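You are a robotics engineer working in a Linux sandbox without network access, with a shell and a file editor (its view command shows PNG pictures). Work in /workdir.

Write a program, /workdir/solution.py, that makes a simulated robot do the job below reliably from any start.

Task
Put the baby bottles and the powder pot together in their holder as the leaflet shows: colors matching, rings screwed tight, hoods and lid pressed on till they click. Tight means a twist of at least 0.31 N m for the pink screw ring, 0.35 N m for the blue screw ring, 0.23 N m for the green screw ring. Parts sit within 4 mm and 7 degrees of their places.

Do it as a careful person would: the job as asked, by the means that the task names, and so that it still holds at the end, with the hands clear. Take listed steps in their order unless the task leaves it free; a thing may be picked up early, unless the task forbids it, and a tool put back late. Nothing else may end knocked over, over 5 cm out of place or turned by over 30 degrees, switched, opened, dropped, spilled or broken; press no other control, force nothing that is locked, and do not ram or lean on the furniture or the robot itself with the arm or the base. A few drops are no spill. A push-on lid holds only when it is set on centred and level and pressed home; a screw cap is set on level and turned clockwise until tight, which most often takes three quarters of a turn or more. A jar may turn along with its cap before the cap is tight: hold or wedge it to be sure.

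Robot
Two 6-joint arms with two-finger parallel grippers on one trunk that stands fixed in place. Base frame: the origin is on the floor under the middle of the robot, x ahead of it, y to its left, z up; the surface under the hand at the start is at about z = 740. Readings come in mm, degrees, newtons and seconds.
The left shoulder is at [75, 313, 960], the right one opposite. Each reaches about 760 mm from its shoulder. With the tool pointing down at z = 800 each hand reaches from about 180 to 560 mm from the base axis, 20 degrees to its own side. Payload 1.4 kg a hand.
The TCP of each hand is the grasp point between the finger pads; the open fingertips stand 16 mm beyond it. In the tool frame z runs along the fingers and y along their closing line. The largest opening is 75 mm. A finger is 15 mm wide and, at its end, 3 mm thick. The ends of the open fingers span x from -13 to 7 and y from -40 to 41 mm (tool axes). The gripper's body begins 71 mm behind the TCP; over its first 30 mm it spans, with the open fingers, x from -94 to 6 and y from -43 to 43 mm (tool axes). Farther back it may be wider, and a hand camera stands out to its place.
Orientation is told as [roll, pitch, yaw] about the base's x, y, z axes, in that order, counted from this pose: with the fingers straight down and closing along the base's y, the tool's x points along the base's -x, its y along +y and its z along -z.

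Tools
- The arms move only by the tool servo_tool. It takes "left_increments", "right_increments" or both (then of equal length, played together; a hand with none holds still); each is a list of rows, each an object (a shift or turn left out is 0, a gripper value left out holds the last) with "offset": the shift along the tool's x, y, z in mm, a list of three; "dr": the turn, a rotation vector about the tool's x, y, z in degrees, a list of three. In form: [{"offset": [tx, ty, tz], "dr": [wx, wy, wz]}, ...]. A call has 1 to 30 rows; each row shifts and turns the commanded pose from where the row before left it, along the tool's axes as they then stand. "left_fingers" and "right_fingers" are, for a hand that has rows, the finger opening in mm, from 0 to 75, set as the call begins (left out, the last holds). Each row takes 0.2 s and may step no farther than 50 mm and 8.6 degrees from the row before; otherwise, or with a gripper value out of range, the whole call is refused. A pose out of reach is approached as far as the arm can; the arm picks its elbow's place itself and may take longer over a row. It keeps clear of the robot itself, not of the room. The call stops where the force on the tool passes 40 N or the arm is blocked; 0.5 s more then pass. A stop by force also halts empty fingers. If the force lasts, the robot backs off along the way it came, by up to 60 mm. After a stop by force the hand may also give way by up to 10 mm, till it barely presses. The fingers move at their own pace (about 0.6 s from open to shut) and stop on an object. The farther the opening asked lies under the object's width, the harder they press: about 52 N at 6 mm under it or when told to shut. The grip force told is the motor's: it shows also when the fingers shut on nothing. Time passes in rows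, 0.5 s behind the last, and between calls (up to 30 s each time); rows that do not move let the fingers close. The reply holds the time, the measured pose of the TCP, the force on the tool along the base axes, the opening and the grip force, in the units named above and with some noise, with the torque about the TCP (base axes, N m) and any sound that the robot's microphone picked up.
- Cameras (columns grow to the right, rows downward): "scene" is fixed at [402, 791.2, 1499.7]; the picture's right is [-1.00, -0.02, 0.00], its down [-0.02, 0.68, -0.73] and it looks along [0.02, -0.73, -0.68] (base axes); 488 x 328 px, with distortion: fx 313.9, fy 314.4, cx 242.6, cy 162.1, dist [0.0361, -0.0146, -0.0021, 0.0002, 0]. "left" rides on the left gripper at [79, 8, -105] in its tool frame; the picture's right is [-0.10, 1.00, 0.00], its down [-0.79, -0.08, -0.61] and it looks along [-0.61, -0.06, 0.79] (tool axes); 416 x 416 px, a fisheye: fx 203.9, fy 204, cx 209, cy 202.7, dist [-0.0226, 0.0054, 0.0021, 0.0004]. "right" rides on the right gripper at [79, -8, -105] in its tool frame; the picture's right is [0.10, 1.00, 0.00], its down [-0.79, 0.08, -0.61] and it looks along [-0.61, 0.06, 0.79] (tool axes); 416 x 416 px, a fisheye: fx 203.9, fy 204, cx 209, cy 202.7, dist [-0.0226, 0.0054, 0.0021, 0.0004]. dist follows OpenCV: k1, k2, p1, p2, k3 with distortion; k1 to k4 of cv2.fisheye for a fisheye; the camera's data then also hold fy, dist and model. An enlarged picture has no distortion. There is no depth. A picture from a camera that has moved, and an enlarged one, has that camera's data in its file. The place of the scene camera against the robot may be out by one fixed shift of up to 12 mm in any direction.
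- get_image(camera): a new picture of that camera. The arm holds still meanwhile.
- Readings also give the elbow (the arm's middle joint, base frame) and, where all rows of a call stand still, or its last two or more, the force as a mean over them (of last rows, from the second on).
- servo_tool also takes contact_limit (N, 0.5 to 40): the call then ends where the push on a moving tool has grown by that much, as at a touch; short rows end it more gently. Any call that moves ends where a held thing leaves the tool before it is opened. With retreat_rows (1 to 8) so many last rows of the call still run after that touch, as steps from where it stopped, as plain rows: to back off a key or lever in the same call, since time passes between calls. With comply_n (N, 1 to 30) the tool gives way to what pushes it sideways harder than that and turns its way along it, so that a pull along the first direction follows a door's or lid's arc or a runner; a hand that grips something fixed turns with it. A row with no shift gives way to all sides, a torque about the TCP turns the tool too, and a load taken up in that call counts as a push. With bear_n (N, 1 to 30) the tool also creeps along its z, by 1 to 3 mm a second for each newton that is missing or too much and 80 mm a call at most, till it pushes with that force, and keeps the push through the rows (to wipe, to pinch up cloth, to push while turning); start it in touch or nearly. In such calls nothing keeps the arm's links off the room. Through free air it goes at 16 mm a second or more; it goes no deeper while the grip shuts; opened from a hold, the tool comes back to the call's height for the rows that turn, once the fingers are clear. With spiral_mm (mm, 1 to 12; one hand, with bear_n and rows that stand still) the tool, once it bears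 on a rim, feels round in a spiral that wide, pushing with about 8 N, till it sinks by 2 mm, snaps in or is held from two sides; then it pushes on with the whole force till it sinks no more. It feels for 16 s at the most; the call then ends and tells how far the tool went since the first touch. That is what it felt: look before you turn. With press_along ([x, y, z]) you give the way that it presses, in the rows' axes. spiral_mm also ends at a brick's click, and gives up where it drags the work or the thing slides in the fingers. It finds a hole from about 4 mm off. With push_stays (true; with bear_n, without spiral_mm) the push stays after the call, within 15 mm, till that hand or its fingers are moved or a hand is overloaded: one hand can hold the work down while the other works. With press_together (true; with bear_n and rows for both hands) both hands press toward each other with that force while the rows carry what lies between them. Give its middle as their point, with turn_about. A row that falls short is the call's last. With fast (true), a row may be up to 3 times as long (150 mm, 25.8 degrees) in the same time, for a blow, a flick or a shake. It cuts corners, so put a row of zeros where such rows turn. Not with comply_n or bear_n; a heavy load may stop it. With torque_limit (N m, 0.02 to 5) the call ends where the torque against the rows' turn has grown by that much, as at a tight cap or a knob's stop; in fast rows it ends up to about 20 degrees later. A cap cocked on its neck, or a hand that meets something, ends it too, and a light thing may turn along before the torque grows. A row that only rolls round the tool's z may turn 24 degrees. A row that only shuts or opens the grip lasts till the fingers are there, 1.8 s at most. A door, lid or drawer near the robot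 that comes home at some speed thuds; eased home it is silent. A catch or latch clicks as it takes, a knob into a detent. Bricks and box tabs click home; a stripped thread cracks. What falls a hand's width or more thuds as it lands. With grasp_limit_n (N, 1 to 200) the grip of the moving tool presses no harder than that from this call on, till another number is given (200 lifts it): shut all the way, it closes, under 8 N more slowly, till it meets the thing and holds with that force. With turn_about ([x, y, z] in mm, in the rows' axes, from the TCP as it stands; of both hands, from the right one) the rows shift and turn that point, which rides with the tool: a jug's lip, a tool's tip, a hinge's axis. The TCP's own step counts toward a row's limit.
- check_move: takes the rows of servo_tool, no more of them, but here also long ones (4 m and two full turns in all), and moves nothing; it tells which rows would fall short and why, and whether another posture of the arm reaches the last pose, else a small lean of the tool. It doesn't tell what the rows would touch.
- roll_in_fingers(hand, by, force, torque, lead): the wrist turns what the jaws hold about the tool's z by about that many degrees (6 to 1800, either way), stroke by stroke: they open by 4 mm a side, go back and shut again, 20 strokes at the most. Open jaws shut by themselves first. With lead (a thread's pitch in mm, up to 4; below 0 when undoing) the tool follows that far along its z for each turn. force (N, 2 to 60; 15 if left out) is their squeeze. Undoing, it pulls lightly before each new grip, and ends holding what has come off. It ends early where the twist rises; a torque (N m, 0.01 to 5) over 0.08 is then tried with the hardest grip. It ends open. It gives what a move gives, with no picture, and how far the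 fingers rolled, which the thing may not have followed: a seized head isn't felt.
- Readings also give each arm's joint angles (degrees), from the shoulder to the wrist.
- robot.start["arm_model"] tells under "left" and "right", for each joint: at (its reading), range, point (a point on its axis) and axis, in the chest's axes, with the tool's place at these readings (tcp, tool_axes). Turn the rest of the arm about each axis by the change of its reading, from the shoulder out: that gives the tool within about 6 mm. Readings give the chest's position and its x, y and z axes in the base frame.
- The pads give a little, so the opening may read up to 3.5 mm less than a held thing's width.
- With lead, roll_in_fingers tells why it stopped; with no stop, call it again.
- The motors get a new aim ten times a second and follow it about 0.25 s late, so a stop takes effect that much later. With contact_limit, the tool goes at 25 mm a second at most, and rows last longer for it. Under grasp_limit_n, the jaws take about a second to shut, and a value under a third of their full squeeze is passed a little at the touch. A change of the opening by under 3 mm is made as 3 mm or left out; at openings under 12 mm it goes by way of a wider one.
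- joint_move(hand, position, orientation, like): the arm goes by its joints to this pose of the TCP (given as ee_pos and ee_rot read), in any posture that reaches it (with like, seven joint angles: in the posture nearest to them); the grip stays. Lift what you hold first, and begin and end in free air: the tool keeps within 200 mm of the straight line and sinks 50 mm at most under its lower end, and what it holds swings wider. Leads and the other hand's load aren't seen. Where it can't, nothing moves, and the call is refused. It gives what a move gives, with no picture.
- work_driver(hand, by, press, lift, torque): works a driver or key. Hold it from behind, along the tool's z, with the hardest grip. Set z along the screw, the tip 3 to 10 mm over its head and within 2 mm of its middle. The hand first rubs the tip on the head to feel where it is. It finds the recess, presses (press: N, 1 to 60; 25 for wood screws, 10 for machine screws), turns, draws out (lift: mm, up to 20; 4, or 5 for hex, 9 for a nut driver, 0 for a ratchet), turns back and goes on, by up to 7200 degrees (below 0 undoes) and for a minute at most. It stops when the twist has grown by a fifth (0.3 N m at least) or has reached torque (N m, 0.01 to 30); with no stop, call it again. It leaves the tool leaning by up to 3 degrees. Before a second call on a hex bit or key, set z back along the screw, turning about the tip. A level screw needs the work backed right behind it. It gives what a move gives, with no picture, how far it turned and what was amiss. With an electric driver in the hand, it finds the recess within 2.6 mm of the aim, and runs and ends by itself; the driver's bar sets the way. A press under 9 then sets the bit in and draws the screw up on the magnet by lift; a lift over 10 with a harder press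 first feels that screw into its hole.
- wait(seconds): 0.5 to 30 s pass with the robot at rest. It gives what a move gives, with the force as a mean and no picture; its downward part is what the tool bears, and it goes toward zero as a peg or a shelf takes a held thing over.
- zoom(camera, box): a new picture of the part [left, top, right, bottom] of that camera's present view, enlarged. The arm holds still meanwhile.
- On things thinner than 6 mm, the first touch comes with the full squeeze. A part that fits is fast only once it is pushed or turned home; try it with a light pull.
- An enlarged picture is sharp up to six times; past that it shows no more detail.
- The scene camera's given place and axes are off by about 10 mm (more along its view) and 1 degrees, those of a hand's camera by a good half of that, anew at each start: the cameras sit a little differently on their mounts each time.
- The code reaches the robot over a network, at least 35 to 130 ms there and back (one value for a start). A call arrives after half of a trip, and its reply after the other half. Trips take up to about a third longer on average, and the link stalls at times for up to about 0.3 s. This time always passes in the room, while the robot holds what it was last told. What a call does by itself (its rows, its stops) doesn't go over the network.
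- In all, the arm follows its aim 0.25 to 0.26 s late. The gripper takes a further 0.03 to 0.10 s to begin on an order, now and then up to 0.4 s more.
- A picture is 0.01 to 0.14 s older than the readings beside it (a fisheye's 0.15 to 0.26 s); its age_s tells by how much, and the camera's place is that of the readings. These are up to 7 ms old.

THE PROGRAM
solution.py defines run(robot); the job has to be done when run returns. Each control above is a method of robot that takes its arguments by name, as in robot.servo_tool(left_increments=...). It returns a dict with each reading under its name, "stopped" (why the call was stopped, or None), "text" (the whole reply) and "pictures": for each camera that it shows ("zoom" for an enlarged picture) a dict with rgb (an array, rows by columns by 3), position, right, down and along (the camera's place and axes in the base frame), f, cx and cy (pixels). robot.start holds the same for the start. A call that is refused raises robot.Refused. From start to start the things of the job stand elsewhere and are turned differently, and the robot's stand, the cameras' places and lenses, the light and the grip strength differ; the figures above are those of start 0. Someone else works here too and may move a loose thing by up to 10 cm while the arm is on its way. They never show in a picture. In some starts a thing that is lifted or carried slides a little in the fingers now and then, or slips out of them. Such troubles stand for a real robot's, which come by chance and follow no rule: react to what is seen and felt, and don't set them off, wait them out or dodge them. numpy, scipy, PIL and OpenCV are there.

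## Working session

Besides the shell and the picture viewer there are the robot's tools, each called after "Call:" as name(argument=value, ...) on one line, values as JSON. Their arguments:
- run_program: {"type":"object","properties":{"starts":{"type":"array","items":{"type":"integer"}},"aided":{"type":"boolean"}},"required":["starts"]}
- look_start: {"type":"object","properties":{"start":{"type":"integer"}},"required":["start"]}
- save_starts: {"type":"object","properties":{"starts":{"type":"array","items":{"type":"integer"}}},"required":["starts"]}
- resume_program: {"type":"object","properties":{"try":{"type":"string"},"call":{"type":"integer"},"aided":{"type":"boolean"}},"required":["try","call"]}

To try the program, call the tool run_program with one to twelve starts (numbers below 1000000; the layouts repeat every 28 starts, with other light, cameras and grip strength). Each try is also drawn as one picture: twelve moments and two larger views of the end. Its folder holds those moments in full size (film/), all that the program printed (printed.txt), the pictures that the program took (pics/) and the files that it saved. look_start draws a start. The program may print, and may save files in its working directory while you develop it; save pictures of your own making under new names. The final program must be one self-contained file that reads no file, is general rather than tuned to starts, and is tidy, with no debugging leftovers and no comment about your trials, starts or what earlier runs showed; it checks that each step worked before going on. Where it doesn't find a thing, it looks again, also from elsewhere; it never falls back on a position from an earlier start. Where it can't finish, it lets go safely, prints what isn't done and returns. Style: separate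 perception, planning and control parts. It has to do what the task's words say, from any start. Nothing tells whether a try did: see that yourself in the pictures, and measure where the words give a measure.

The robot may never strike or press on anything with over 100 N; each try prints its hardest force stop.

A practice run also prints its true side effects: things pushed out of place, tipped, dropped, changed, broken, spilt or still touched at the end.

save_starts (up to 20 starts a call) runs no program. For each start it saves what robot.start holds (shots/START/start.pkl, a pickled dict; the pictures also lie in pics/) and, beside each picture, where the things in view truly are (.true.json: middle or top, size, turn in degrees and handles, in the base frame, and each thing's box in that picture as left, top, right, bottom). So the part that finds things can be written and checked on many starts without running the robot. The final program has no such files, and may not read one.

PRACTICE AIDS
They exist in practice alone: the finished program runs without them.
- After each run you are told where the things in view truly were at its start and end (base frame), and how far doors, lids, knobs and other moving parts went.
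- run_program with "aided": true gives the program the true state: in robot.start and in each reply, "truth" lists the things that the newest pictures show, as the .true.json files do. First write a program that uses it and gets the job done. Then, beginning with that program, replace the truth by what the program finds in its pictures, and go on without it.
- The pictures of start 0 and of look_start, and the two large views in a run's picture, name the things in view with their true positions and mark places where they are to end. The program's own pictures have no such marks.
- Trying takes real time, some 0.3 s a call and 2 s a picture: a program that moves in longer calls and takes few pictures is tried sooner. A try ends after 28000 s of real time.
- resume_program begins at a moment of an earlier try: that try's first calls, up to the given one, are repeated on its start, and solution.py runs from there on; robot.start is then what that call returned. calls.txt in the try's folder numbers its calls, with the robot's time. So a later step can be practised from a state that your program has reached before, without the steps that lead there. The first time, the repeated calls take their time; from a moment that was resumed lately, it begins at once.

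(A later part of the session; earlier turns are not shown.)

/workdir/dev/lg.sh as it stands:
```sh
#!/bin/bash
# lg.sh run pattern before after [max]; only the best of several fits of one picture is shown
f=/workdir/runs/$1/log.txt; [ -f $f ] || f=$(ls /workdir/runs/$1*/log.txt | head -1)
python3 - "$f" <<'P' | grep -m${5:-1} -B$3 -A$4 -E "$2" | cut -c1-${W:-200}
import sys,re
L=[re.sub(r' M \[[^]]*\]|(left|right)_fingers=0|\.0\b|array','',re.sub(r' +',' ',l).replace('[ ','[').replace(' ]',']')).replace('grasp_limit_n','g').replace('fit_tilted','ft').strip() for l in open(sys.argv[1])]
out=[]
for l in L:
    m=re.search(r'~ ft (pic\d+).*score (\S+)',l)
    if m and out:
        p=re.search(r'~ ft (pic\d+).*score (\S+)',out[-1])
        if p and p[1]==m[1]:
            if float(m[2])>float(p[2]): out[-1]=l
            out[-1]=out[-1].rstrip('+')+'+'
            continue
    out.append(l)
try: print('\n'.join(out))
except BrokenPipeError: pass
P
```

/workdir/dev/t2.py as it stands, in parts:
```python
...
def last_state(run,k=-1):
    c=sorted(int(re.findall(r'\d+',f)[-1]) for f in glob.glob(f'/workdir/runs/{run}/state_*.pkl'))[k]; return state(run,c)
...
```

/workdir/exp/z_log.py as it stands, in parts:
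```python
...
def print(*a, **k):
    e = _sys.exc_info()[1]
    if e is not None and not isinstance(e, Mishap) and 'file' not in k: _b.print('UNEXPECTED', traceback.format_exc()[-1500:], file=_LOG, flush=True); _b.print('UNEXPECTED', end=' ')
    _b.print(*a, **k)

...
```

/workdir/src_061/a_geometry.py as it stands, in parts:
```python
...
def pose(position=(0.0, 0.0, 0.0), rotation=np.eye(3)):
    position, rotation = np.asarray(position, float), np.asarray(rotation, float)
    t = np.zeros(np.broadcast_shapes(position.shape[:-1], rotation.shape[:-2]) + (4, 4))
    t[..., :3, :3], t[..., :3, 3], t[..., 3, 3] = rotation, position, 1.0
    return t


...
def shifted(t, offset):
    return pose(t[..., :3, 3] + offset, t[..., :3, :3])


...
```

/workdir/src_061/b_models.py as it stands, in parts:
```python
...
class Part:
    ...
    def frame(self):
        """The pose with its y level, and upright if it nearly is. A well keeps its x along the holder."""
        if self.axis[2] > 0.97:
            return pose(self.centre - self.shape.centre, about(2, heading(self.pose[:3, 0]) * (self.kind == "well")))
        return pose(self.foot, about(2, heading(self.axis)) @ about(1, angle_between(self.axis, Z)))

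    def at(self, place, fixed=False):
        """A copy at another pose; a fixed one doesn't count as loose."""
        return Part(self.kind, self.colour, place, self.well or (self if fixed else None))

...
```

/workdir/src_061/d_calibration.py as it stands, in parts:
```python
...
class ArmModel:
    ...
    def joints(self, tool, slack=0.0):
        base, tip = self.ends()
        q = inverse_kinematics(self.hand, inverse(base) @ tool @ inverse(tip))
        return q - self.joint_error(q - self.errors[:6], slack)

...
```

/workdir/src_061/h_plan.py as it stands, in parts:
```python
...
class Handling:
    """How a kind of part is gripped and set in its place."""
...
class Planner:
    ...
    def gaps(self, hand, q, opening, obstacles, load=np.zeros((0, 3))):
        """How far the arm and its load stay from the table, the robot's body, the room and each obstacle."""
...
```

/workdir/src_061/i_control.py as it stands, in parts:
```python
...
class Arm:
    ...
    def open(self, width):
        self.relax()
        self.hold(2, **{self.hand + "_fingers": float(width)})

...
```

```bash
cd /workdir; cat > dev/jj.py <<'E'
import sys, numpy as np
np.set_printoptions(precision=1, suppress=True, linewidth=250)
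run, a, b = sys.argv[1], int(sys.argv[2]), int(sys.argv[3])
for l in open(f'/workdir/runs/{run}/joints.txt'):
    w = l.split()
    if a <= int(w[0]) <= b:
        v = np.array(w[5:], float).reshape(-1, 6)
        q0, aim0, sl, q, aim, way, droop, trail = v
        print(w[0], w[1][0], w[2], w[3], 'idle' if w[4] == '1' else 'eff', 'q', q, 'dq', q - q0, 'aim-q', aim - q, 'way', way.astype(int), 'droop', droop[1:4], 'trail', trail[1:4])
E
python3 dev/jj.py 061_start123 666 682
```

```text
668 r move 13 idle q [ 2.5 75.8 32.2 13.2 86.   1.1] dq [-27.6  43.7 -45.1 -55.1  -4.1 -49.2] aim-q [-0.4  2.  -2.9  0.4 -0.7 -0.6] way [-1  1 -1 -1 -1 -1] droop [ 0.1 -0.4 -0.1] trail [0.8 0.7 0.9]
672 r move 1 idle q [ 1.7 78.7 25.9 14.6 85.   0.8] dq [-0.9  3.  -6.3  1.4 -1.1 -0.4] aim-q [-0.3  1.7 -1.7  0.9 -0.5 -0.4] way [-1  1 -1  1 -1 -1] droop [ 0.2 -0.6  0. ] trail [0.9 0.8 0.8]
675 r move 8 idle q [ 1.4 84.  27.7  8.1 84.7  0.8] dq [-0.3  5.3  1.8 -6.5 -0.2  0. ] aim-q [-0.3  1.5 -1.5  0.4 -0.4 -0.1] way [-1  1  1 -1 -1  0] droop [ 0.3 -0.6  0.1] trail [1.  0.8 0.8]
676 r move 5 idle q [ 1.4 86.8 24.3  7.6 84.8  0.6] dq [-0.   2.8 -3.4 -0.6  0.1 -0.2] aim-q [-0.1  0.6 -1.1  0.6  0.3 -0.3] way [ 0  1 -1 -1  1 -1] droop [ 0.5 -1.9  1.1] trail [1.  0.7 0.7]
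677 r move 3 idle q [ 1.4 85.1 26.7  8.8 84.8  0.7] dq [ 0.  -1.7  2.4  1.2 -0.   0.1] aim-q [-0.2 -0.5 -0.9  0.9  0.   0.1] way [ 0 -1  1  1  0  0] droop [-0.3 -0.6  1.3] trail [0.9 0.6 0.6]
678 r move 5 idle q [ 1.3 85.7 25.2  7.3 84.7  0.7] dq [-0.1  0.6 -1.5 -1.5 -0.1  0. ] aim-q [-0.1  1.2 -1.3  0.4  0.1  0.1] way [ 0  1 -1 -1  0  0] droop [ 0.3 -1.4  0.4] trail [0.8 0.5 0.5]
679 r move 5 idle q [ 1.1 86.  24.7  9.2 84.7  0.6] dq [-0.2  0.3 -0.5  1.9  0.  -0.1] aim-q [-0.2  0.2  0.6 -0.2  0.4  0.2] way [-1  0  1  1  1  0] droop [ 0.4 -0.9  0.8] trail [0.8 0.4 0.4]
680 r hold 6 idle q [ 1.1 86.2 25.5  8.9 84.9  0.7] dq [-0.   0.1  0.8 -0.4  0.2  0.1] aim-q [-0.2  0.1 -0.2  0.2  0.3  0.1] way [-1  0  1  1  1  0] droop [ 0.4 -0.8  0.7] trail [0.8 0.5 0.3]
681 r hold 2 idle q [ 1.1 86.1 25.6  8.8 84.9  0.7] dq [ 0.  -0.   0.1 -0.   0.  -0. ] aim-q [-0.2  0.1 -0.3  0.2  0.3  0.1] way [-1  0  1  1  1  0] droop [ 0.4 -0.8  0.7] trail [0.8 0.5 0.3]
682 r move 5 idle q [ 1.4 79.1 27.9 14.  84.9  0.7] dq [ 0.3 -7.   2.3  5.1 -0.  -0. ] aim-q [ 0.  -0.8 -1.   0.  -0.1  0.2] way [ 1 -1  1 -1  0  0] droop [ 0.4 -0.8  0.7] trail [0.8 0.5 0.3]
```

```bash
cd /workdir; cat src/a_geometry.py | sed -n 100,216p; cat dev/t2.py; cat dev/lib.py
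```

```text
    position, rotation = np.asarray(position, float), np.asarray(rotation, float)
    t = np.zeros(np.broadcast_shapes(position.shape[:-1], rotation.shape[:-2]) + (4, 4))
    t[..., :3, :3], t[..., :3, 3], t[..., 3, 3] = rotation, position, 1.0
    return t


def rotated(rotation, v):
    return np.einsum("...ij,...j->...i", rotation, v)


def inverse(t):
    back = np.swapaxes(t[..., :3, :3], -1, -2)
    return pose(-rotated(back, t[..., :3, 3]), back)


def apply(t, points):
    """One point or a list of points, moved by one pose or by each of several."""
    points = np.asarray(points, float)
    moved = points @ np.swapaxes(t[..., :3, :3], -1, -2)
    return moved + (t[..., :3, 3] if points.ndim == 1 else t[..., None, :3, 3])


def shifted(t, offset):
    return pose(t[..., :3, 3] + offset, t[..., :3, :3])


def turned(t, rotation, centre):
    return pose(centre + rotated(rotation, t[..., :3, 3] - centre), rotation @ t[..., :3, :3])


def blend(a, b, share):
    """Poses on the straight way from a to b."""
    share = np.asarray(share, float)[..., None]
    swing = turn_vector(a[:3, :3].T @ b[:3, :3])
    return pose(a[:3, 3] + share * (b[:3, 3] - a[:3, 3]), a[:3, :3] @ turn(share * swing))


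def tool_rotation(yaw, lean):
    """Fingers closing level; a positive lean swings them away from the camera's side."""
    return about(2, yaw) @ about(1, -np.asarray(lean, float)) @ DOWN


def arm_base(hand):
    return np.array([60.0, 300.0 * SIDE[hand], 960.0])


def arm_chain(hand, q):
    """Tool pose, joint origins and joint axes for one or many sets of joint angles."""
    s, q = SIDE[hand], np.asarray(q, float)
    r1 = about(2, -s * q[..., 0])
    r2 = r1 @ about(1, q[..., 1])
    r3 = r2 @ about(1, q[..., 2] - 90)
    r4 = r3 @ about(1, q[..., 3] - 90)
    r5 = r4 @ about(0, s * (q[..., 4] - 90))
    tool = r5 @ about(2, s * q[..., 5]) @ DOWN
    shoulder = arm_base(hand) + 20.0 * r1[..., 0]
    elbow = shoulder + UPPER_ARM * r2[..., 2]
    knuckle = elbow + r3 @ FOREARM
    wrist = knuckle - WRIST_LINK * r4[..., 2]
    origins = np.stack([arm_base(hand) + 0 * wrist, shoulder, elbow, knuckle, wrist, wrist], -2)
    pitch = r1[..., 1]
    axes = np.stack([-s * r1[..., 2], pitch, pitch, pitch, s * r4[..., 0], s * r5[..., 2]], -2)
    return pose(wrist + tool @ WRIST_TO_TCP, tool), origins, axes


def forward(hand, q):
    return arm_chain(hand, q)[0]


def inverse_kinematics(hand, t):
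    """Joint angles for one or many tool poses; NaN where the arm is too short."""
    s, r = SIDE[hand], t[..., :3, :3]
    wrist = t[..., :3, 3] - r @ WRIST_TO_TCP - arm_base(hand)
    azimuth = heading(wrist)
    local = about(2, -azimuth) @ r
    pitch = np.degrees(np.arctan2(local[..., 0, 2], local[..., 2, 2])) % 360
    swing = np.degrees(np.arcsin(np.clip(local[..., 1, 2], -1, 1)))
    roll = heading((about(0, -swing) @ about(1, 180 - pitch) @ local @ DOWN)[..., 0])
    out = length(wrist[..., :2]) - 20.0 - WRIST_LINK * np.sin(np.radians(pitch))
    up = wrist[..., 2] - WRIST_LINK * np.cos(np.radians(pitch))
    fore = length(FOREARM)
    cosine = (out ** 2 + up ** 2 - UPPER_ARM ** 2 - fore ** 2) / (2 * UPPER_ARM * fore)
    bend = np.arccos(np.where(np.abs(cosine) <= 1, cosine, np.nan))
    q2 = np.degrees(np.arctan2(out, up) - np.arctan2(fore * np.sin(bend), UPPER_ARM + fore * cosine))
    q3 = np.degrees(bend + np.arctan2(FOREARM[2], FOREARM[0]))
    return np.stack([-s * azimuth, q2, q3, pitch - q2 - q3, 90 + s * swing, s * roll], -1)


def joint_room(q):
    """Degrees left to the nearest joint limit; negative where the pose is out of reach."""
    return np.nan_to_num(np.minimum(q - JOINT_MIN, JOINT_MAX - q).min(-1), nan=-99.0)


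def jacobian(hand, q, point=None):
    """Shift of a point on the tool and turn of the tool, per degree of each joint."""
    tool, origins, axes = arm_chain(hand, q)
    point = tool[:3, 3] if point is None else point
    return np.vstack([np.radians(1.0) * np.cross(axes, point - origins).T, axes.T])


def joint_torques(hand, q, point, force, torque=0.0):
    """What the joints bear, in N m, when the tool exerts a force at a point in its own axes, and a torque."""
    tool, origins, axes = arm_chain(hand, q)
    return np.sum((np.cross(apply(tool, point)[..., None, :] - origins, 1e-3 * force) + torque) * axes, -1)


def gravity_load(hand, q):
    """Rough torque in N m that the arm's own weight puts on each joint."""
    tool, origins, axes = arm_chain(hand, q)
    o = np.moveaxis(origins, -2, 0)
    masses = [((o[1] + o[2]) / 2, 1.4), ((o[2] + o[3]) / 2, 1.0), (o[3], 0.45), (o[4], 0.4),
              (apply(tool, [-44.0, 0.0, -100.0]), 0.8)]
    load = np.zeros(np.shape(q))
    for link, (centre, mass) in enumerate(masses, 2):
        moment = np.cross(centre[..., None, :] - origins, -9.81e-3 * mass * Z)
        load[..., :link] += np.sum(moment * axes, -1)[..., :link]
    return load
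from lib import *
import re
def last_state(run,k=-1):
    c=sorted(int(re.findall(r'\d+',f)[-1]) for f in glob.glob(f'/workdir/runs/{run}/state_*.pkl'))[k]; return state(run,c)
if __name__=='__main__':
  pl,st=last_state(sys.argv[1])
  for p in pl.parts:
    s=''
    if p.loose:
        for H in [HANDLING[p.kind]]+SPARE_GRIPS.get(p.kind,[]):
            s+=' %.1f/%.1f'%(cheapest(pl.picks(p,pl.others(p),H)),cheapest(pl.picks(p,[],H)))
    print(p.name,p.centre.round(),p.axis.round(2),'r',[int(length(flat(p.centre-arm_base(h)))) for h in SIDE],s)
import glob,pickle,sys,json,time,os
for f in sorted(glob.glob('/workdir/src/[a-y]_*.py')): exec(compile(open(f).read(),f,'exec'))
np.set_printoptions(precision=2,suppress=True,linewidth=200)
from mont import mont
from PIL import Image
campose=camera_pose
def truth_parts(T):
    out=[]
    for t in T:
        n=t['name']; p=np.array(t['centre']); col=n.split()[0]; p0=np.array([p[0],p[1],t['foot_top_z'][0]])
        if 'holder' in n:
            for i,c in enumerate(WELL_ORDER): out.append(('well',c,pose(p0+direction(t['yaw'])*(i-1.5)*WELL_PITCH+PLATE*Z)))
        elif 'baby' in n: out.append(('bottle',col,pose(p0)))
        elif 'ring' in n: out.append(('ring',col,pose(p0)))
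        elif 'hood' in n: out.append(('hood',col,pose(p0)))
        elif 'teat' in n: out.append(('teat','amber',pose(p0)))
        elif 'lid' in n: out.append(('lid','yellow',pose(p0)))
        elif 'pot' in n: out.append(('pot','cream',pose(p0)))
    return out
def draw(pic,parts,k=2,img=None,others=(),txt=None):
    im=cv2.resize(np.clip(pic.rgb,0,255).astype(np.uint8),None,fx=k,fy=k,interpolation=cv2.INTER_CUBIC) if img is None else img
    for i,part in enumerate(parts):
        if not pic.sees(part.centre,-40): continue
        e=outline(pic,part,[p for p in others if p is not part])
        for p,c in zip(e.pixels,e.coloured):
            x,y=(p+.5)*k-.5; cv2.circle(im,(int(round(x*8)),int(round(y*8))),5,(255,0,0) if c else (0,255,255),-1,cv2.LINE_AA,3)
        if len(e.pixels) and txt: cv2.putText(im,txt[i],tuple((e.pixels.min(0)*k).astype(int)),0,0.4,(255,255,0))
    return im
def things(s):
    seen={}
    for c in ('scene','left','right'):
        for t in json.load(open(f'/workdir/shots/{s%28}/pics/000_{c}.true.json'))['things']:
            seen[(t['name'],tuple(t['centre']))]=t
    return list(seen.values())
class FakeArm: pass
def load_survey(s,run=None,cal=False):
    run=run or [r for r in ('011','023','024') if glob.glob(f'/workdir/runs/{r}_start{s}/log.pkl')][0]
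    L=pickle.load(open(f'/workdir/runs/{run}_start{s}/log.pkl','rb')); pics=[]; arms={}
    for h in SIDE:
        l=[x for x in L if x['h']==h]; st=l[0]
        nominal=inverse(forward(h,st['q']))@camera_pose(st['pic'])
        old=pickle.load(open(f'/workdir/dev/stock{s}.pkl','rb'))[0][h]
        a=FakeArm(); a.model=ArmModel(h,old[1]); a.nominal=nominal
        if cal: a.model.errors=old[0].copy()
        arms[h]=a
        for x in l:
            if x['tag']=='survey' or x['tag']=='start':
                a.q,a.slack,a.opening=x['q'],x['slack'],x['w']; pics.append(Picture(x['pic'],a))
    for a in arms.values(): a.model.tint=wood_tint([p for p in pics if p.model is a.model])
    return arms,pics
def truth_list(s):
    out=[(k,c,apply(p,SHAPES[k].centre)) for k,c,p in truth_parts(things(s))]
    for t in things(s):
        if 'vent' in t['name']: out.append(('vent','teal',np.array(t['centre'],float)))
    return out
def old_parts(s): return [Part(*p) for p in pickle.load(open(f'/workdir/dev/stock{s}.pkl','rb'))[1]]
def gauge(parts,s):
    """similarity-free offset field: returns function truth->model"""
    A=[];B=[]
    for p in parts:
        for k,c,x in truth_list(s):
            if (k,c)==(p.kind,p.colour) and k in('ring','hood','well','bottle','pot') and length(x-p.centre)<40: A.append(x[:2]);B.append(p.centre[:2])
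    A,B=np.array(A),np.array(B); a,b=A.mean(0),B.mean(0); u,_,v=np.linalg.svd((B-b).T@(A-a)); R=np.eye(3); R[:2,:2]=u@v
    return pose(np.r_[b,0]-R@np.r_[a,0],R)
def looks(run):
    f=open((glob.glob(f"/workdir/runs/{run}/looks.pkl")+glob.glob(f"/workdir/runs/{run}*/looks.pkl"))[0],'rb'); out=[]
    while True:
        try: out.append(pickle.load(f))
        except EOFError: return out
def mk_model(d):
    m=ArmModel.__new__(ArmModel); m.__dict__.update(d); return m
def mk_parts(L):
    P=[Part(*p[:3]) for p in L]
    for p,l in zip(P,L): p.well=None if l[3] is None else P[l[3]]
    return P
def revive(x):
    a=FakeArm(); a.model=mk_model(x['model']); a.q,a.slack,a.opening=x['q'],x['slack'],x['w']
    d=dict(x['data']); d['rgb']=cv2.imdecode(d['rgb'],1); return Picture(d,a),mk_parts(x['parts'])
def state(run,call):
    folder=glob.glob(f'/workdir/runs/{run}*')[0]; st=pickle.load(open(f'{folder}/state_{call}.pkl','rb'))
    room=Room.__new__(Room); room.__dict__=pickle.load(open(f'{folder}/room.pkl','rb'))
    pl=Planner({h:mk_model(a['model']) for h,a in st['arms'].items()},room,mk_parts(st['parts'])); pl.front=st['front']
    return pl,st
```

```bash
cd /workdir/dev; grep -n "JOINT_MIN\|JOINT_MAX\|^FOREARM\|^UPPER" ../src/a_geometry.py | head -5; sed -n 1,60p ../src/d_calibration.py; cat > t3.py <<'E'
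from t2 import *
for run in ('061_start123','060_start95'):
    pl,st=last_state(run)
    ring=[p for p in pl.parts if p.name=='blue ring'][0]
    for xyz in ([781,-264,740],[794,-272,740],[794,-272,750],[797,-273,740]):
        r=ring.at(pose(xyz))
        for depth,floor in ((12.5,13.8),(12.5,16),(11,16)):
            H=Handling(18.0,depth,floor,43,58,25,0,0,0,0,45)
            out=''
            for lean in (52.5,55,57.5,60):
                i=np.argmin(np.abs(H.lean-lean)); tools=r.frame@H.grasps[i]
                q=pl.models['right'].joints(tools); hi=pl.models['right'].joints(shifted(tools,62*Z)); k=np.nanargmax(np.nan_to_num(q[:,2],nan=-9))
                g=pl.gaps('right',q[k:k+1],58,[])[0,0] if np.isfinite(q[k,2]) else np.nan
                out+=' | %.1f: q3 %.0f/%.0f gap %.1f'%(lean,q[k,2],hi[k,2],g)
            print(run[-3:],xyz,depth,floor,out)
E
OMP_NUM_THREADS=1 python3 t3.py
```

```text
28:UPPER_ARM = 264.0
29:FOREARM = np.array([245.0, 0.0, 60.0])
32:JOINT_MIN = np.array([-148.0, -88.0, 14.0, -88.0, 2.0, -118.0])
33:JOINT_MAX = np.array([173.0, 118.0, 175.0, 88.0, 178.0, 118.0])
190:    return np.nan_to_num(np.minimum(q - JOINT_MIN, JOINT_MAX - q).min(-1), nan=-99.0)


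# =============================================================================
# Perception: where the hands and their cameras truly are
# =============================================================================

def camera_pose(data):
    u, _, v = np.linalg.svd(np.c_[data["right"], data["down"], data["along"]])
    return pose(data["position"], u @ v)


def wood_tint(pictures):
    """The colour of the table ahead of the robot, in log-chroma. It stands in for a grey card."""
    ahead = np.array(box(np.arange(380, 620, 6.0), np.arange(-220, 220, 6.0), [TABLE]))
    pixels = [(picture, picture.pixels(ahead)) for picture in pictures]
    rgb = np.vstack([sample(picture.rgb, at[:, None])[picture.lens.covers(at), 0] for picture, at in pixels])
    chroma = log_chroma(rgb)
    warm = (np.abs(chroma[:, 0] - 0.25) < 0.2) & (np.abs(chroma[:, 1] + 0.4) < 0.28) & (rgb.mean(1) > 60)
    return np.median(chroma[warm], 0) if warm.sum() > 500 else WOOD_TINT


def fit_mount(nominal, shots):
    """The camera's pose on the tool, from pictures of the empty fingers given as (data, opening)."""
    points, tangents = (np.vstack(v) for v in zip(*(along(edge, 1.5) for edge in FINGER_EDGES)))
    tangents = np.vstack([tangents, tangents * [-1, 1, -1]])
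    views = [(Lens(data), cv2.GaussianBlur(data["rgb"].max(-1).astype(np.float32), (0, 0), 0.6),
              finger_points(points, opening)) for data, opening in shots]

    def mount(x):
        return pose(nominal[:3, 3] + x[:3], turn(x[3:]) @ nominal[:3, :3])

    def seen(x, lens, edge):
        pixels = lens.project(apply(inverse(mount(x)), edge))
        ahead = lens.project(apply(inverse(mount(x)), edge + 0.1 * tangents))
        return pixels, unit(ahead - pixels)[:, ::-1] * [1, -1]

    def contrast(x):
        lens, light, edge = views[0]
        pixels, normals = seen(x, lens, edge)
        inside, outside = (sample(light, (pixels + k * normals)[:, None]) + 10 for k in (-3, 3))
        return np.mean(np.log(outside / inside))

    shifts = box(np.arange(-14, 15, 2.0), np.arange(-14, 15, 2.0), np.arange(-15, 16, 5.0))
    x = max((np.r_[nominal[:3, :3] @ shift, 0, 0, 0] for shift in shifts), key=contrast)
    for reach in (8, 6, 4, 3, 3):
        found = []
        for lens, light, edge in views:
            pixels, normals = seen(x, lens, edge)
            offsets = np.arange(-reach - 1, reach + 1.01, 0.25)
            line = sample(light, pixels[:, None] + offsets[:, None] * normals[:, None])
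            rise = line[:, 8:] - line[:, :-8]
            best, rows = rise.argmax(1), np.arange(len(edge))
            weight = ramp(rise[rows, best], 12, 35) * (line[rows, np.maximum(best - 2, 0)] < 85) * lens.covers(pixels)
            found.append((pixels + offsets[best + 4][:, None] * normals, normals, weight / 0.7))

        def misfit(v):
            misses = [np.sum((seen(v, lens, edge)[0] - at) * normals, 1) * weight
                      for (lens, _, edge), (at, normals, weight) in zip(views, found)]
            return np.concatenate(misses + [v / [5, 5, 5, 0.4, 0.4, 0.4]])

123 [781, -264, 740] 12.5 13.8  | 52.5: q3 18/nan gap 13.8 | 55.0: q3 35/32 gap 13.8 | 57.5: q3 43/42 gap 7.0 | 60.0: q3 49/49 gap 0.2
123 [781, -264, 740] 12.5 16  | 52.5: q3 18/nan gap 16.0 | 55.0: q3 35/32 gap 16.0 | 57.5: q3 43/42 gap 9.2 | 60.0: q3 49/48 gap 2.4
123 [781, -264, 740] 11 16  | 52.5: q3 nan/nan gap nan | 55.0: q3 34/30 gap 16.0 | 57.5: q3 42/40 gap 9.2 | 60.0: q3 48/47 gap 2.4
123 [794, -272, 740] 12.5 13.8  | 52.5: q3 nan/nan gap nan | 55.0: q3 nan/nan gap nan | 57.5: q3 28/24 gap 7.0 | 60.0: q3 38/37 gap 0.2
123 [794, -272, 740] 12.5 16  | 52.5: q3 nan/nan gap nan | 55.0: q3 nan/nan gap nan | 57.5: q3 28/24 gap 9.2 | 60.0: q3 38/37 gap 2.4
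123 [794, -272, 740] 11 16  | 52.5: q3 nan/nan gap nan | 55.0: q3 nan/nan gap nan | 57.5: q3 25/19 gap 9.2 | 60.0: q3 36/35 gap 2.4
123 [794, -272, 750] 12.5 13.8  | 52.5: q3 nan/nan gap nan | 55.0: q3 nan/nan gap nan | 57.5: q3 28/22 gap 17.0 | 60.0: q3 38/36 gap 10.2
123 [794, -272, 750] 12.5 16  | 52.5: q3 nan/nan gap nan | 55.0: q3 nan/nan gap nan | 57.5: q3 28/21 gap 19.2 | 60.0: q3 38/36 gap 12.4
123 [794, -272, 750] 11 16  | 52.5: q3 nan/nan gap nan | 55.0: q3 nan/nan gap nan | 57.5: q3 25/nan gap 19.2 | 60.0: q3 37/34 gap 12.4
123 [797, -273, 740] 12.5 13.8  | 52.5: q3 nan/nan gap nan | 55.0: q3 nan/nan gap nan | 57.5: q3 18/nan gap 7.0 | 60.0: q3 34/33 gap 0.2
123 [797, -273, 740] 12.5 16  | 52.5: q3 nan/nan gap nan | 55.0: q3 nan/nan gap nan | 57.5: q3 19/nan gap 9.2 | 60.0: q3 34/33 gap 2.4
123 [797, -273, 740] 11 16  | 52.5: q3 nan/nan gap nan | 55.0: q3 nan/nan gap nan | 57.5: q3 nan/nan gap nan | 60.0: q3 32/31 gap 2.4
t95 [781, -264, 740] 12.5 13.8  | 52.5: q3 22/nan gap 13.8 | 55.0: q3 36/33 gap 13.8 | 57.5: q3 44/43 gap 7.0 | 60.0: q3 50/49 gap 0.2
t95 [781, -264, 740] 12.5 16  | 52.5: q3 22/nan gap 16.0 | 55.0: q3 36/33 gap 16.0 | 57.5: q3 44/42 gap 9.2 | 60.0: q3 50/49 gap 2.4
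t95 [781, -264, 740] 11 16  | 52.5: q3 nan/nan gap nan | 55.0: q3 35/31 gap 16.0 | 57.5: q3 43/41 gap 9.2 | 60.0: q3 49/48 gap 2.4
t95 [794, -272, 740] 12.5 13.8  | 52.5: q3 nan/nan gap nan | 55.0: q3 nan/nan gap nan | 57.5: q3 29/26 gap 7.0 | 60.0: q3 39/38 gap 0.2
t95 [794, -272, 740] 12.5 16  | 52.5: q3 nan/nan gap nan | 55.0: q3 nan/nan gap nan | 57.5: q3 29/26 gap 9.2 | 60.0: q3 39/38 gap 2.4
t95 [794, -272, 740] 11 16  | 52.5: q3 nan/nan gap nan | 55.0: q3 nan/nan gap nan | 57.5: q3 27/22 gap 9.2 | 60.0: q3 37/36 gap 2.4
t95 [794, -272, 750] 12.5 13.8  | 52.5: q3 nan/nan gap nan | 55.0: q3 nan/nan gap nan | 57.5: q3 30/24 gap 17.0 | 60.0: q3 39/37 gap 10.2
t95 [794, -272, 750] 12.5 16  | 52.5: q3 nan/nan gap nan | 55.0: q3 nan/nan gap nan | 57.5: q3 30/23 gap 19.2 | 60.0: q3 39/37 gap 12.4
t95 [794, -272, 750] 11 16  | 52.5: q3 nan/nan gap nan | 55.0: q3 nan/nan gap nan | 57.5: q3 27/nan gap 19.2 | 60.0: q3 38/35 gap 12.4
t95 [797, -273, 740] 12.5 13.8  | 52.5: q3 nan/nan gap nan | 55.0: q3 nan/nan gap nan | 57.5: q3 22/nan gap 7.0 | 60.0: q3 35/35 gap 0.2
t95 [797, -273, 740] 12.5 16  | 52.5: q3 nan/nan gap nan | 55.0: q3 nan/nan gap nan | 57.5: q3 22/nan gap 9.2 | 60.0: q3 35/34 gap 2.4
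t95 [797, -273, 740] 11 16  | 52.5: q3 nan/nan gap nan | 55.0: q3 nan/nan gap nan | 57.5: q3 nan/nan gap nan | 60.0: q3 34/33 gap 2.4
```

```bash
cd /workdir; for r in 061_start114 060_start95; do W=200 dev/lg.sh $r "MISHAP the fingers did not" 9 0 2 2>/dev/null; echo; done;  W=200 dev/lg.sh 060_start99 "MISHAP the hand does not" 7 0 2 2>/dev/null; W=200 dev/lg.sh 060_start95 "MISHAP the hand does not" 7 0 2 2>/dev/null
```

```text
403.6 #248 inspect R teal vent@[361.2 7.1 862.5]/0 [361.7 7.2 773.9]
403.6 #249 ~ ft pic83 teal vent@[361.3 5.7 866.1]/0 d[-0.4 -1.5 4.7] score 0.97 [vent tube [355, 3, 825] yaw -131 tilt 0 z[775, 875]]
403.6 #249 === step, cpu 96
403.6 #249 take R Carry(right teal vent@[596.5 -433.1 757.2]/81 lean 12 -> rest [431. -325. 757.] lean 11 cost 5)
419.2 #252 ~ review pic84 moved ['green ring [-3. -9. 0.]', 'teal vent [-3. -10. 0.]']
419.2 #253 ~ judge pic85 Sight 0.86 teal vent@[593.5 -442.6 759.3]/81 d[-0.1 0.7 2.1] [vent tube [591, -400, 752] yaw 7 tilt 81 z[719, 784]]
423.8 #255 centre [0.7 1.5 0.8] -> [0.7 1.5 0.8] 0
423.8 #255 DESC [-0.7 -1.5 -0.8] q3 47 droop [-0.2 0.8 -1. 0.7 -0.1 -0.1] calls 2 grace 0
426.9 #256 . r 6 g=22  T[591.8 -442.6 763.5] yaw -92 lean 11 F [-0.85, 0.38, 0.29] w 25.2 gf 17.8
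429.7 #258 MISHAP the fingers did not get hold of it

578.4 #346 ~ ft pic108 teal vent@[379.1 -26.2 869.6]/1 d[0.9 -1.3 5.9] score 0.88 [vent tube [383, -26, 825] yaw 89 tilt 0 z[775, 875]]
578.4 #346 === step, cpu 147
578.4 #346 take R Carry(right amber teat@[413.5 -169.6 748.]/0 lean -7 -> seat [369. 136. 873.] lean -7 cost 2.7)
582 #350 ~ judge pic110 Sight 0.82 amber teat@[414.8 -170.6 749.8]/0 d[1.3 -1. 1.8] [rubber teat [414, -171, 758] yaw 66 tilt 0 z[740, 776]]
586.6 #352 centre [-0.4 0.3 -0.9] -> [-0.4 0.3 -0.9] 0
586.6 #352 DESC [0.4 -0.3 0.9] q3 107 droop [-0. -0.2 0.1 0. 0.1 0.1] calls 2 grace 0
590.9 #355 REST asked 11 went 7.9 datum -0.4 F [-0.5, 0, -0.3] foot z 741.4
592.7 #356 . r 6 g=8 right_fingers=22 T[414.6 -171.2 759.9] yaw -70 lean -8 F [-0.66, -0.12, 1.31] w 21.8 gf 1.7 stopped in row 5 (right hand): the held thing left the tool; the comma
595.1 #357 . r 6 g=8 right_fingers=22 T[414.6 -171.3 759.9] yaw -70 lean -8 F [-0.12, -0.09, 0.16] w 19.8 gf 39
598.6 #360 MISHAP the fingers did not get hold of it

610.1 #367 lower_on -> ([359.6 38.9 873.1], True)
613 #369 inspect R amber teat@[359. 38.6 873.]/0 [359.6 38.9 866.1]
613 #370 ~ ft pic116 amber teat@[359.5 38.5 874.]/0 d[-0.1 -0.4 -0.1] score 0.91 [rubber teat [360, 39, 883] yaw 71 tilt 0 z[865, 901]]
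613 #370 === step, cpu 116
613 #370 take R Carry(right amber teat@[628.6 -625.3 748.]/0 lean 42 -> rest [493. -412. 748.] lean 42 cost 2)
623.2 #374 ~ judge pic118 Sight 0.81 amber teat@[629.8 -624.8 749.2]/0 d[1.1 0.5 1.2] [rubber teat [628, -626, 758] yaw 162 tilt 0 z[740, 776]]
633.3 #380 DESC [4.9 -0.3 6.8] q3 42 droop [0.1 -0.2 -0.2 -0.2 0.1 0.] calls 6 grace 0
633.3 #380 MISHAP the hand does not get to it
--
666 #401 take R Carry(right amber teat@[490.8 -413. 748.]/0 lean 0 -> seat [358. -121. 873.] lean 0 cost 0)
670 #404 ~ review pic123 moved ['pink ring [-0. 10. 0.]', 'amber teat [46. -3. 0.]']
670 #404 take -> False
670 #404 === step, cpu 126
670 #404 take R Carry(right amber teat@[536.9 -416. 748.]/0 lean 5 -> seat [358. -121. 873.] lean 5 cost 0.5)
672.7 #408 ~ judge pic125 Sight 0.92 amber teat@[536.7 -414.1 748.7]/0 d[-0.2 2. 0.7] [rubber teat [536, -416, 758] yaw 154 tilt 0 z[740, 776]]
682 #414 DESC [-2.5 -0.8 -7.9] q3 47 droop [0.1 0.3 -0. -0.2 0.1 -0.] calls 6 grace 0
682 #414 MISHAP the hand does not get to it
182.2 #107 ~ review pic36 moved ['blue hood [8. 3. 0.]']
186.5 #110 . push l 5 T[382. 60.5 767.] yaw 0 lean 25 F [-2.8, 2.6, 3.7] w 63.6
188.2 #111 . push l 0 T[382.1 60. 766.8] yaw 0 lean 25 F [-0.6, 0.1, -2.4] w 63.6
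191 #113 === step, cpu 76
191 #113 take L Carry(left cream pot@[731.2 116. 790.]/0 lean 58 -> seat [385. -100. 798.] lean 58 cost 7.5)
199.5 #117 ~ judge pic38 Sight 0.62 cream pot@[730.4 113.3 791.3]/0 d[-0.7 -2.7 1.3] [milk powder pot [731, 114, 770] yaw -175 tilt 0 z[740, 801]]
208.4 #123 DESC [-4.4 -1.7 -6.2] q3 41 droop [0.1 -0.4 0.5 -0.2 -0. 0.] calls 6 grace 0
208.4 #123 MISHAP the hand does not get to it
```

```bash
cd /workdir; ls runs/060_start99/; grep -h "DESC" runs/061*/log.txt | awk '{for(i=1;i<=NF;i++) if($i=="calls") c=$(i+1); n[c]++} END{for(b in n) print b, n[b]}' | sort -n;  grep "DESC" runs/061*/log.txt | awk '{for(i=1;i<=NF;i++) if($i=="calls" && $(i+1)>=6) print}' | cut -c1-150
```

```text
calls.txt
film
film.png
log.txt
looks.pkl
pics
printed.txt
room.pkl
solution.py
state_119.pkl
state_154.pkl
state_179.pkl
state_206.pkl
state_230.pkl
state_256.pkl
state_272.pkl
state_300.pkl
state_338.pkl
state_370.pkl
state_381.pkl
state_39.pkl
state_401.pkl
state_404.pkl
state_415.pkl
state_454.pkl
state_481.pkl
state_520.pkl
state_566.pkl
state_58.pkl
state_594.pkl
state_631.pkl
state_674.pkl
state_700.pkl
state_737.pkl
state_77.pkl
state_780.pkl
state_808.pkl
state_834.pkl
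state_864.pkl
state_881.pkl
state_906.pkl
state_94.pkl
2 139
3 58
4 12
5 7
6 3
7 4
8 1
9 2
10 1
11 1
runs/061_start101/log.txt: 271.1 #152    DESC [ 0.  -0.4 -0. ] q3 50 droop [ 0.1 -0.  -0.3  0.   0.1  0.1] calls 9 grace 0.0
runs/061_start101/log.txt: 388.8 #232    DESC [ 1.8 -0.1 -2.1] q3 56 droop [ 0.1  0.3 -0.5  0.1 -0.2 -0.1] calls 7 grace 0.0
runs/061_start101/log.txt:1615.3 #921    DESC [0.2 1.3 1.6] q3 84 droop [-0.2 -0.1 -0.6 -0.2 -0.2  0. ] calls 10 grace 0.0
runs/061_start101/log.txt:1664.9 #953    DESC [ 0.7 -0.8 -2.3] q3 48 droop [-0.  -0.4  0.5 -0.4 -0.2 -0.1] calls 9 grace 0.0
runs/061_start102/log.txt: 350.1 #196    DESC [-1.1 -0.2 -2. ] q3 52 droop [-0.1 -0.3  0.2  0.2  0.1  0.2] calls 7 grace 0.0
runs/061_start102/log.txt: 831.0 #509    DESC [0.9 0.2 1.7] q3 54 droop [-0.  -0.5  0.4  0.3 -0.   0.1] calls 8 grace 0.0
runs/061_start114/log.txt:1153.0 #672    DESC [0.8 1.3 0.2] q3 49 droop [-0.1  0.4 -0.4  0.7 -0.   0.1] calls 6 grace 0.0
runs/061_start123/log.txt: 224.0 #127    DESC [-1.4 -2.6 -2.4] q3 41 droop [ 0.1 -0.1 -0.  -0.2 -0.1  0.1] calls 6 grace 0.0
runs/061_start94/log.txt: 441.2 #267    DESC [-2.1 -1.6 -4.8] q3 48 droop [ 0.   1.8  0.5  2.2 -0.3  0.3] calls 11 grace 0.0
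runs/061_start94/log.txt: 867.5 #535    DESC [ 1.3  0.5 -3. ] q3 47 droop [-0.1 -0.1  0.2  0.   0.  -0.1] calls 7 grace 0.0
runs/061_start97/log.txt: 229.3 #140    DESC [ 0.6 -0.4  0.1] q3 98 droop [ 0.1 -0.2  0.1 -0.4  0.2  0. ] calls 6 grace 0.0
runs/061_start97/log.txt:1178.4 #698    DESC [ 0.5 -1.  -0.4] q3 60 droop [-0.2  0.1 -0.2  0.  -0.1  0. ] calls 7 grace 0.0
```

```bash
cd /workdir; python3 dev/jj.py 061_start101 143 152; echo; python3 dev/jj.py 061_start101 911 921; echo; python3 dev/jj.py 061_start94 256 267; echo;  python3 dev/jj.py 061_start102 501 509
```

```text
144 l move 8 idle q [ 3.  67.8 50.3 17.9 91.2  1.8] dq [ 0.1  3.3  2.9 -5.9 -0.1 -0.1] aim-q [-0.   1.1 -0.2 -0.2  0.1  0. ] way [ 0  1  1 -1  0  0] droop [-0.  0.  0.] trail [0.6 0.4 0.4]
145 l move 7 idle q [ 2.9 69.9 49.9 17.2 91.2  1.7] dq [-0.1  2.2 -0.4 -0.7 -0.  -0.1] aim-q [-0.1  0.7 -0.1 -1.1  0.1  0.1] way [-1  1  0 -1  0  0] droop [ 0.3 -0.5  0.2] trail [0.7 0.3 0.3]
146 l move 3 idle q [ 3.  69.9 50.  15.5 91.2  1.8] dq [ 0.1 -0.1  0.1 -1.7  0.   0.1] aim-q [ 0.  -0.9  0.1 -0.4  0.1  0. ] way [ 0 -1  1 -1  0  0] droop [ 0.1 -0.5 -0.7] trail [0.7 0.3 0.5]
147 l centre 5 idle q [ 3.1 69.9 49.9 15.5 92.2  1.8] dq [ 0.1  0.  -0.1 -0.   1.   0. ] aim-q [-0.1 -0.2 -0.1  0.6  0.4 -0. ] way [0 0 0 1 1 0] droop [ 0.  -0.4 -0.6] trail [0.7 0.3 0.3]
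148 l centre 5 idle q [ 3.  69.8 50.  15.8 92.1  1.8] dq [-0.  -0.1  0.2  0.3 -0.1 -0. ] aim-q [-0.  -0.1 -0.2  0.5 -0.  -0. ] way [0 0 0 1 0 0] droop [ 0.  -0.4 -0.6] trail [0.7 0.3 0.3]
149 l centre 5 idle q [ 3.  69.9 49.8 15.8 92.1  1.9] dq [-0.   0.1 -0.2 -0.  -0.   0.1] aim-q [-0.  -0.2 -0.   0.4 -0.  -0.1] way [0 0 0 1 0 0] droop [ 0.  -0.4 -0.6] trail [0.7 0.3 0.3]
150 l move 3 idle q [ 2.8 69.8 49.9 16.4 91.   1.6] dq [-0.2 -0.1  0.1  0.7 -1.  -0.3] aim-q [-0.1 -0.9  0.3  0.2 -0.3 -0.2] way [-1 -1  1  1 -1 -1] droop [ 0.  -0.4  0.1] trail [0.7 0.3 0.3]
151 l centre 5 idle q [ 2.9 69.9 49.7 16.3 91.5  1.7] dq [ 0.1  0.  -0.1 -0.1  0.4  0.1] aim-q [ 0.1 -0.2  0.1  0.6  0.7  0.1] way [0 0 0 1 1 0] droop [-0.  -0.3  0. ] trail [0.7 0.4 0.3]
152 l centre 5 idle q [ 3.  69.8 49.6 17.  92.   1.7] dq [ 0.1 -0.  -0.2  0.6  0.5  0. ] aim-q [-0.  -0.2  0.2  0.1  0.5  0.1] way [0 0 0 1 1 0] droop [-0.  -0.3  0. ] trail [0.7 0.4 0.3]

912 l move 7 idle q [-16.2  48.   81.4  47.7  89.6   4. ] dq [ 0.2  3.7  3.3 -7.  -0.  -0.4] aim-q [-0.2  0.7  0.8 -1.1 -0.6 -0.1] way [ 1  1  1 -1 -1 -1] droop [ 0.8 -2.   1.1] trail [0.9 0.9 0.5]
913 l move 7 idle q [-16.4  48.3  83.9  43.5  89.3   3.6] dq [-0.2  0.3  2.5 -4.2 -0.3 -0.3] aim-q [-0.1  0.8  0.5 -0.6 -0.4 -0.1] way [ 0  1  1 -1 -1 -1] droop [-0.1 -0.7 -0.2] trail [0.8 1.  0.6]
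914 l centre 5 idle q [-16.4  48.3  83.3  44.5  88.8   3.7] dq [-0.   0.  -0.6  1.  -0.5  0.1] aim-q [-0.1 -0.   0.1  0.  -0.5 -0. ] way [ 0  0  0  1 -1  0] droop [-0.1 -0.6 -0.1] trail [0.8 1.  0.6]
915 l centre 5 idle q [-16.5  48.3  83.4  44.9  88.8   3.7] dq [-0.1 -0.   0.1  0.4 -0.  -0. ] aim-q [ 0.   0.  -0.   0.6 -0.1 -0. ] way [0 0 0 1 0 0] droop [-0.1 -0.6 -0.1] trail [0.8 1.  0.6]
916 l move 3 idle q [-16.5  48.4  83.9  43.7  89.3   3.7] dq [ 0.   0.1  0.5 -1.2  0.5 -0. ] aim-q [ 0.1  0.8  0.6 -0.6  0.5  0. ] way [ 1  1  1 -1  1  0] droop [-0.1 -0.6 -0. ] trail [0.8 1.  0.6]
917 l centre 5 idle q [-16.3  48.5  83.4  44.3  88.7   3.7] dq [ 0.1  0.1 -0.5  0.6 -0.6  0.1] aim-q [-0.2 -0.1  0.   0.3 -0.8 -0. ] way [ 0  0  0  1 -1  0] droop [-0.1 -0.6 -0. ] trail [0.8 1.1 0.6]
918 l centre 5 idle q [-16.5  48.4  83.5  45.   88.7   3.7] dq [-0.1 -0.   0.1  0.7 -0.  -0. ] aim-q [-0.1 -0.1 -0.1  0.3 -0.3 -0. ] way [0 0 0 1 0 0] droop [-0.1 -0.6 -0. ] trail [0.8 1.1 0.6]
919 l move 3 idle q [-16.4  48.4  84.4  43.1  89.3   3.7] dq [ 0.1 -0.1  0.9 -1.9  0.6 -0. ] aim-q [ 0.1  0.   0.1 -0.3  0.5 -0. ] way [ 1  0  1 -1  1  0] droop [-0.1 -0.6 -0.3] trail [0.8 1.1 0.6]
920 l centre 5 idle q [-16.3  48.5  83.7  43.2  88.8   3.7] dq [ 0.1  0.1 -0.7  0.1 -0.5 -0. ] aim-q [-0.2 -0.1 -0.2  0.4 -0.7  0. ] way [ 0  0  0  1 -1  0] droop [-0.1 -0.7 -0.2] trail [0.8 1.  0.5]
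921 l move 3 idle q [-16.4  48.4  83.9  44.   89.1   3.7] dq [-0.  -0.   0.2  0.8  0.3 -0. ] aim-q [ 0.1 -0.   0.5  0.1  0.6  0. ] way [1 0 1 1 1 0] droop [-0.1 -0.7 -0.1] trail [0.8 1.  0.5]

257 r move 8 idle q [  18.    68.9   45.9   38.1   79.6 -111.5] dq [  1.   -4.   14.  -10.6   0.3  -0.2] aim-q [ 0.2  0.9  1.4 -0.8  0.4 -0.3] way [ 1  1  1 -1  1 -1] droop [ 0.1 -0.6 -0. ] trail [0.7 0.2 0.4]
258 r move 8 idle q [  17.6   68.9   47.5   32.5   79.8 -112. ] dq [-0.4 -0.1  1.6 -5.6  0.2 -0.5] aim-q [-0.1  2.3  1.8  2.5 -0.4  0. ] way [-1  1  1 -1  0 -1] droop [ 0.2  0.7 -0.3] trail [0.7 0.3 0.5]
259 r move 10 idle q [  17.7   68.6   48.6   32.1   79.9 -112. ] dq [ 0.1 -0.3  1.1 -0.4  0.   0. ] aim-q [ 0.2  4.1  1.5  5.1 -1.   1. ] way [ 1  1  1  1 -1  1] droop [1.5 1.4 1. ] trail [0.8 0.4 0.4]
261 r move 10 idle q [  17.7   68.8   47.7   33.6   79.9 -112. ] dq [ 0.   0.3 -0.7  2.  -0.1  0. ] aim-q [ 0.1  3.1  0.8  3.1 -1.   0.8] way [ 0  1 -1  1 -1  1] droop [0.8 0.7 0.5] trail [0.8 0.4 0.4]
262 r move 9 idle q [  17.7   70.7   49.    34.2   79.5 -111.5] dq [ 0.1  1.9  1.3  0.6 -0.4  0.5] aim-q [ 0.   2.6  0.8  3.9 -0.9  0.6] way [ 0  1  1  1 -1  1] droop [2.1 1.2 1.8] trail [0.9 0.3 0.5]
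263 r move 3 idle q [  17.7   70.6   48.5   35.8   79.6 -112. ] dq [ 0.  -0.1 -0.5  1.6  0.1 -0.5] aim-q [ 0.   0.7  0.1  2.8 -0.3  0.3] way [ 0 -1 -1  1  0 -1] droop [1.8 0.5 2.2] trail [0.9 0.2 0.6]
264 r centre 5 idle q [  17.7   70.5   48.7   35.5   79.5 -111.8] dq [ 0.  -0.   0.2 -0.3 -0.1  0.2] aim-q [ 0.   1.7  0.1  1.4 -1.4  0.4] way [ 0  0  0 -1 -1  0] droop [1.8 0.5 2.2] trail [0.9 0.3 0.6]
265 r centre 5 idle q [  17.7   70.5   48.7   35.6   79.5 -111.8] dq [ 0.   0.  -0.   0.1 -0.  -0. ] aim-q [ 0.   1.6  0.1  1.  -1.4  0.4] way [ 0  0  0 -1 -1  0] droop [1.8 0.5 2.2] trail [0.9 0.3 0.6]
266 r centre 5 idle q [  17.7   70.6   48.4   35.8   79.5 -111.6] dq [-0.   0.1 -0.3  0.3 -0.   0.2] aim-q [ 0.1  1.5  0.4  0.8 -1.4  0.2] way [ 0  0  0 -1 -1  0] droop [1.8 0.5 2.2] trail [0.9 0.3 0.6]
267 r centre 5 idle q [  17.7   70.6   48.5   35.9   79.3 -111.7] dq [ 0.  -0.   0.   0.  -0.1 -0.1] aim-q [ 0.   1.6  0.4  0.9 -1.3  0.3] way [ 0  0  0 -1 -1  0] droop [1.8 0.5 2.2] trail [0.9 0.3 0.6]

502 r move 7 idle q [-4.6 64.3 52.6 60.8 89.4 64.9] dq [ 0.   3.7  0.6 -3.5 -0.2  0. ] aim-q [-0.1  0.3  1.3 -1.1 -0.4  0. ] way [ 0  1  1 -1 -1  0] droop [0.1 0.2 0. ] trail [0.9 0.7 0.9]
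503 r move 5 idle q [-4.6 64.5 54.9 57.9 89.5 64.9] dq [ 0.   0.2  2.3 -2.8  0.1 -0. ] aim-q [-0.1  0.4  0.6 -0.7 -0.1  0. ] way [ 0  1  1 -1  0  0] droop [-0.6  0.6 -0.2] trail [0.8 0.8 0.9]
504 r centre 5 idle q [-4.5 64.4 54.8 57.1 89.9 64.9] dq [ 0.  -0.1 -0.1 -0.8  0.4  0. ] aim-q [-0.1 -0.3  0.1 -0.5  0.4  0. ] way [ 0  0  0 -1  1  0] droop [-0.5  0.5 -0.1] trail [0.8 0.6 0.8]
505 r centre 5 idle q [-4.6 64.4 55.3 57.7 90.  64.9] dq [-0.1  0.   0.5  0.6  0.1 -0. ] aim-q [-0.1 -0.3 -0.4  0.7  0.5  0. ] way [0 0 0 1 1 0] droop [-0.5  0.5 -0.1] trail [0.8 0.6 0.8]
506 r centre 5 idle q [-4.6 64.4 54.9 56.7 90.  64.9] dq [ 0.  -0.  -0.4 -1.  -0.   0. ] aim-q [-0.1 -0.3 -0.  -0.5  0.1  0. ] way [ 0  0  0 -1  0  0] droop [-0.5  0.5 -0.1] trail [0.8 0.6 0.8]
507 r move 5 idle q [-4.6 64.4 54.4 59.1 89.4 64.9] dq [-0.   0.  -0.6  2.3 -0.6  0. ] aim-q [-0.1  0.6 -0.3  0.5 -0.5  0. ] way [ 0  1 -1  1 -1  0] droop [-0.5  0.5  0.4] trail [0.8 0.6 0.8]
508 r centre 5 idle q [-4.6 64.4 54.8 58.6 89.9 64.9] dq [ 0.  -0.   0.4 -0.5  0.5  0. ] aim-q [-0.1 -0.3 -0.1 -0.7  0.4  0. ] way [ 0  0  0 -1  1  0] droop [-0.5  0.4  0.3] trail [0.9 0.7 0.7]
509 r centre 5 idle q [-4.4 64.3 54.3 58.1 90.2 65. ] dq [ 0.2 -0.1 -0.4 -0.5  0.3  0.1] aim-q [-0.3 -0.2  0.4 -0.8  0.2 -0.1] way [ 0  0  0 -1  1  0] droop [-0.5  0.4  0.3] trail [0.9 0.7 0.7]
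```

```bash
cd /workdir; W=220 dev/lg.sh 061_start94 "#267 *DESC" 10 12 1 2>/dev/null; sed -n 255,270p runs/061_start94/calls.txt | cut -c1-250
```

```text
401 #249 is_down True
401 #249 lowered [0.7 3.8 3.9]
401 #249 lower_on -> ([354.1 -64.9 780.3], True)
404.3 #251 inspect R teal vent@[355.7 -64.8 862.5]/0 [354.1 -64.9 772.3]
404.3 #252 ~ ft pic82 teal vent@[352. -62.6 869.4]/1 d[-2. 2.3 9.6] score 0.93 [vent tube [359, -62, 825] yaw -119 tilt 0 z[775, 875]]
404.3 #252 === step, cpu 89
404.3 #252 take R Carry(right teal vent@[674.6 -116.6 757.1]/82 SPARE lean -1 -> rest [456. -236. 757.] lean 6 cost 6.3)
420.6 #255 ~ review pic83 moved ['pink ring [-14. 11. -0.]', 'teal vent [-12. 4. -0.]']
420.6 #256 ~ judge pic84 Sight 0.84 teal vent@[663.4 -114. 762.1]/81 d[0.7 -1.3 5.] [vent tube [654, -82, 752] yaw 23 tilt 81 z[723, 781]]
441.2 #267 centre [1.2 2.1 4.2] -> [2.1 1.6 4.8] 4
441.2 #267 DESC [-2.1 -1.6 -4.8] q3 48 droop [0. 1.8 0.5 2.2 -0.3 0.3] calls 11 grace 0
443.6 #268 . r 6 g=22  T[656.8 -117.8 765.2] yaw 133 lean -1 F [-1.63, -0.69, 2.66] w 33 gf 20.7
445.2 #269 take -> True
445.2 #269 relay R teal vent@[455.5 -236. 757.]/81
451.2 #271 ~ review pic85 moved ['green ring [4. -11. 0.]']
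451.2 #271 look_at_held R
451.2 #272 ~ ft pic86 teal vent@[467.1 -229.4 799.8]/81 d[10.1 2.8 -7.1] score 0.59 [vent tube [503, -228, 799] yaw -89 tilt 83 z[769, 829]]+
451.2 #272 look_at_held -> None inside [-91.1 -10.5 33.8] axis [96. 13. -24.]
458.3 #276 === step, cpu 102
458.3 #276 take R Carry(right teal vent@[457.2 -235.4 757.2]/81 lean 46 -> seat [361. 96. 862.] lean -35 cost 3.2)
461.6 #280 ~ judge pic88 Sight 0.89 teal vent@[458. -238.6 761.6]/82 d[-2.7 0.3 3.] [vent tube [500, -240, 752] yaw -100 tilt 81 z[719, 784]]
465.5 #282 centre [0.6 0.3 0.6] -> [0.6 0.3 0.6] 0
465.5 #282 DESC [-0.6 -0.3 -0.6] q3 139 droop [-0.1 -0.3 0.1 -0.5 0.1 -0.1] calls 2 grace 0
255 420.6 s get_image
256 421.1 s zoom
257 423.3 s servo_tool
258 425.5 s servo_tool
259 428.1 s servo_tool
260 428.9 s joint_move
261 431.4 s servo_tool
262 433.8 s servo_tool
263 435.0 s servo_tool
264 436.5 s servo_tool
265 438.1 s servo_tool
266 439.7 s servo_tool
267 441.2 s servo_tool
268 443.6 s servo_tool
269 445.2 s servo_tool
270 451.2 s servo_tool
```

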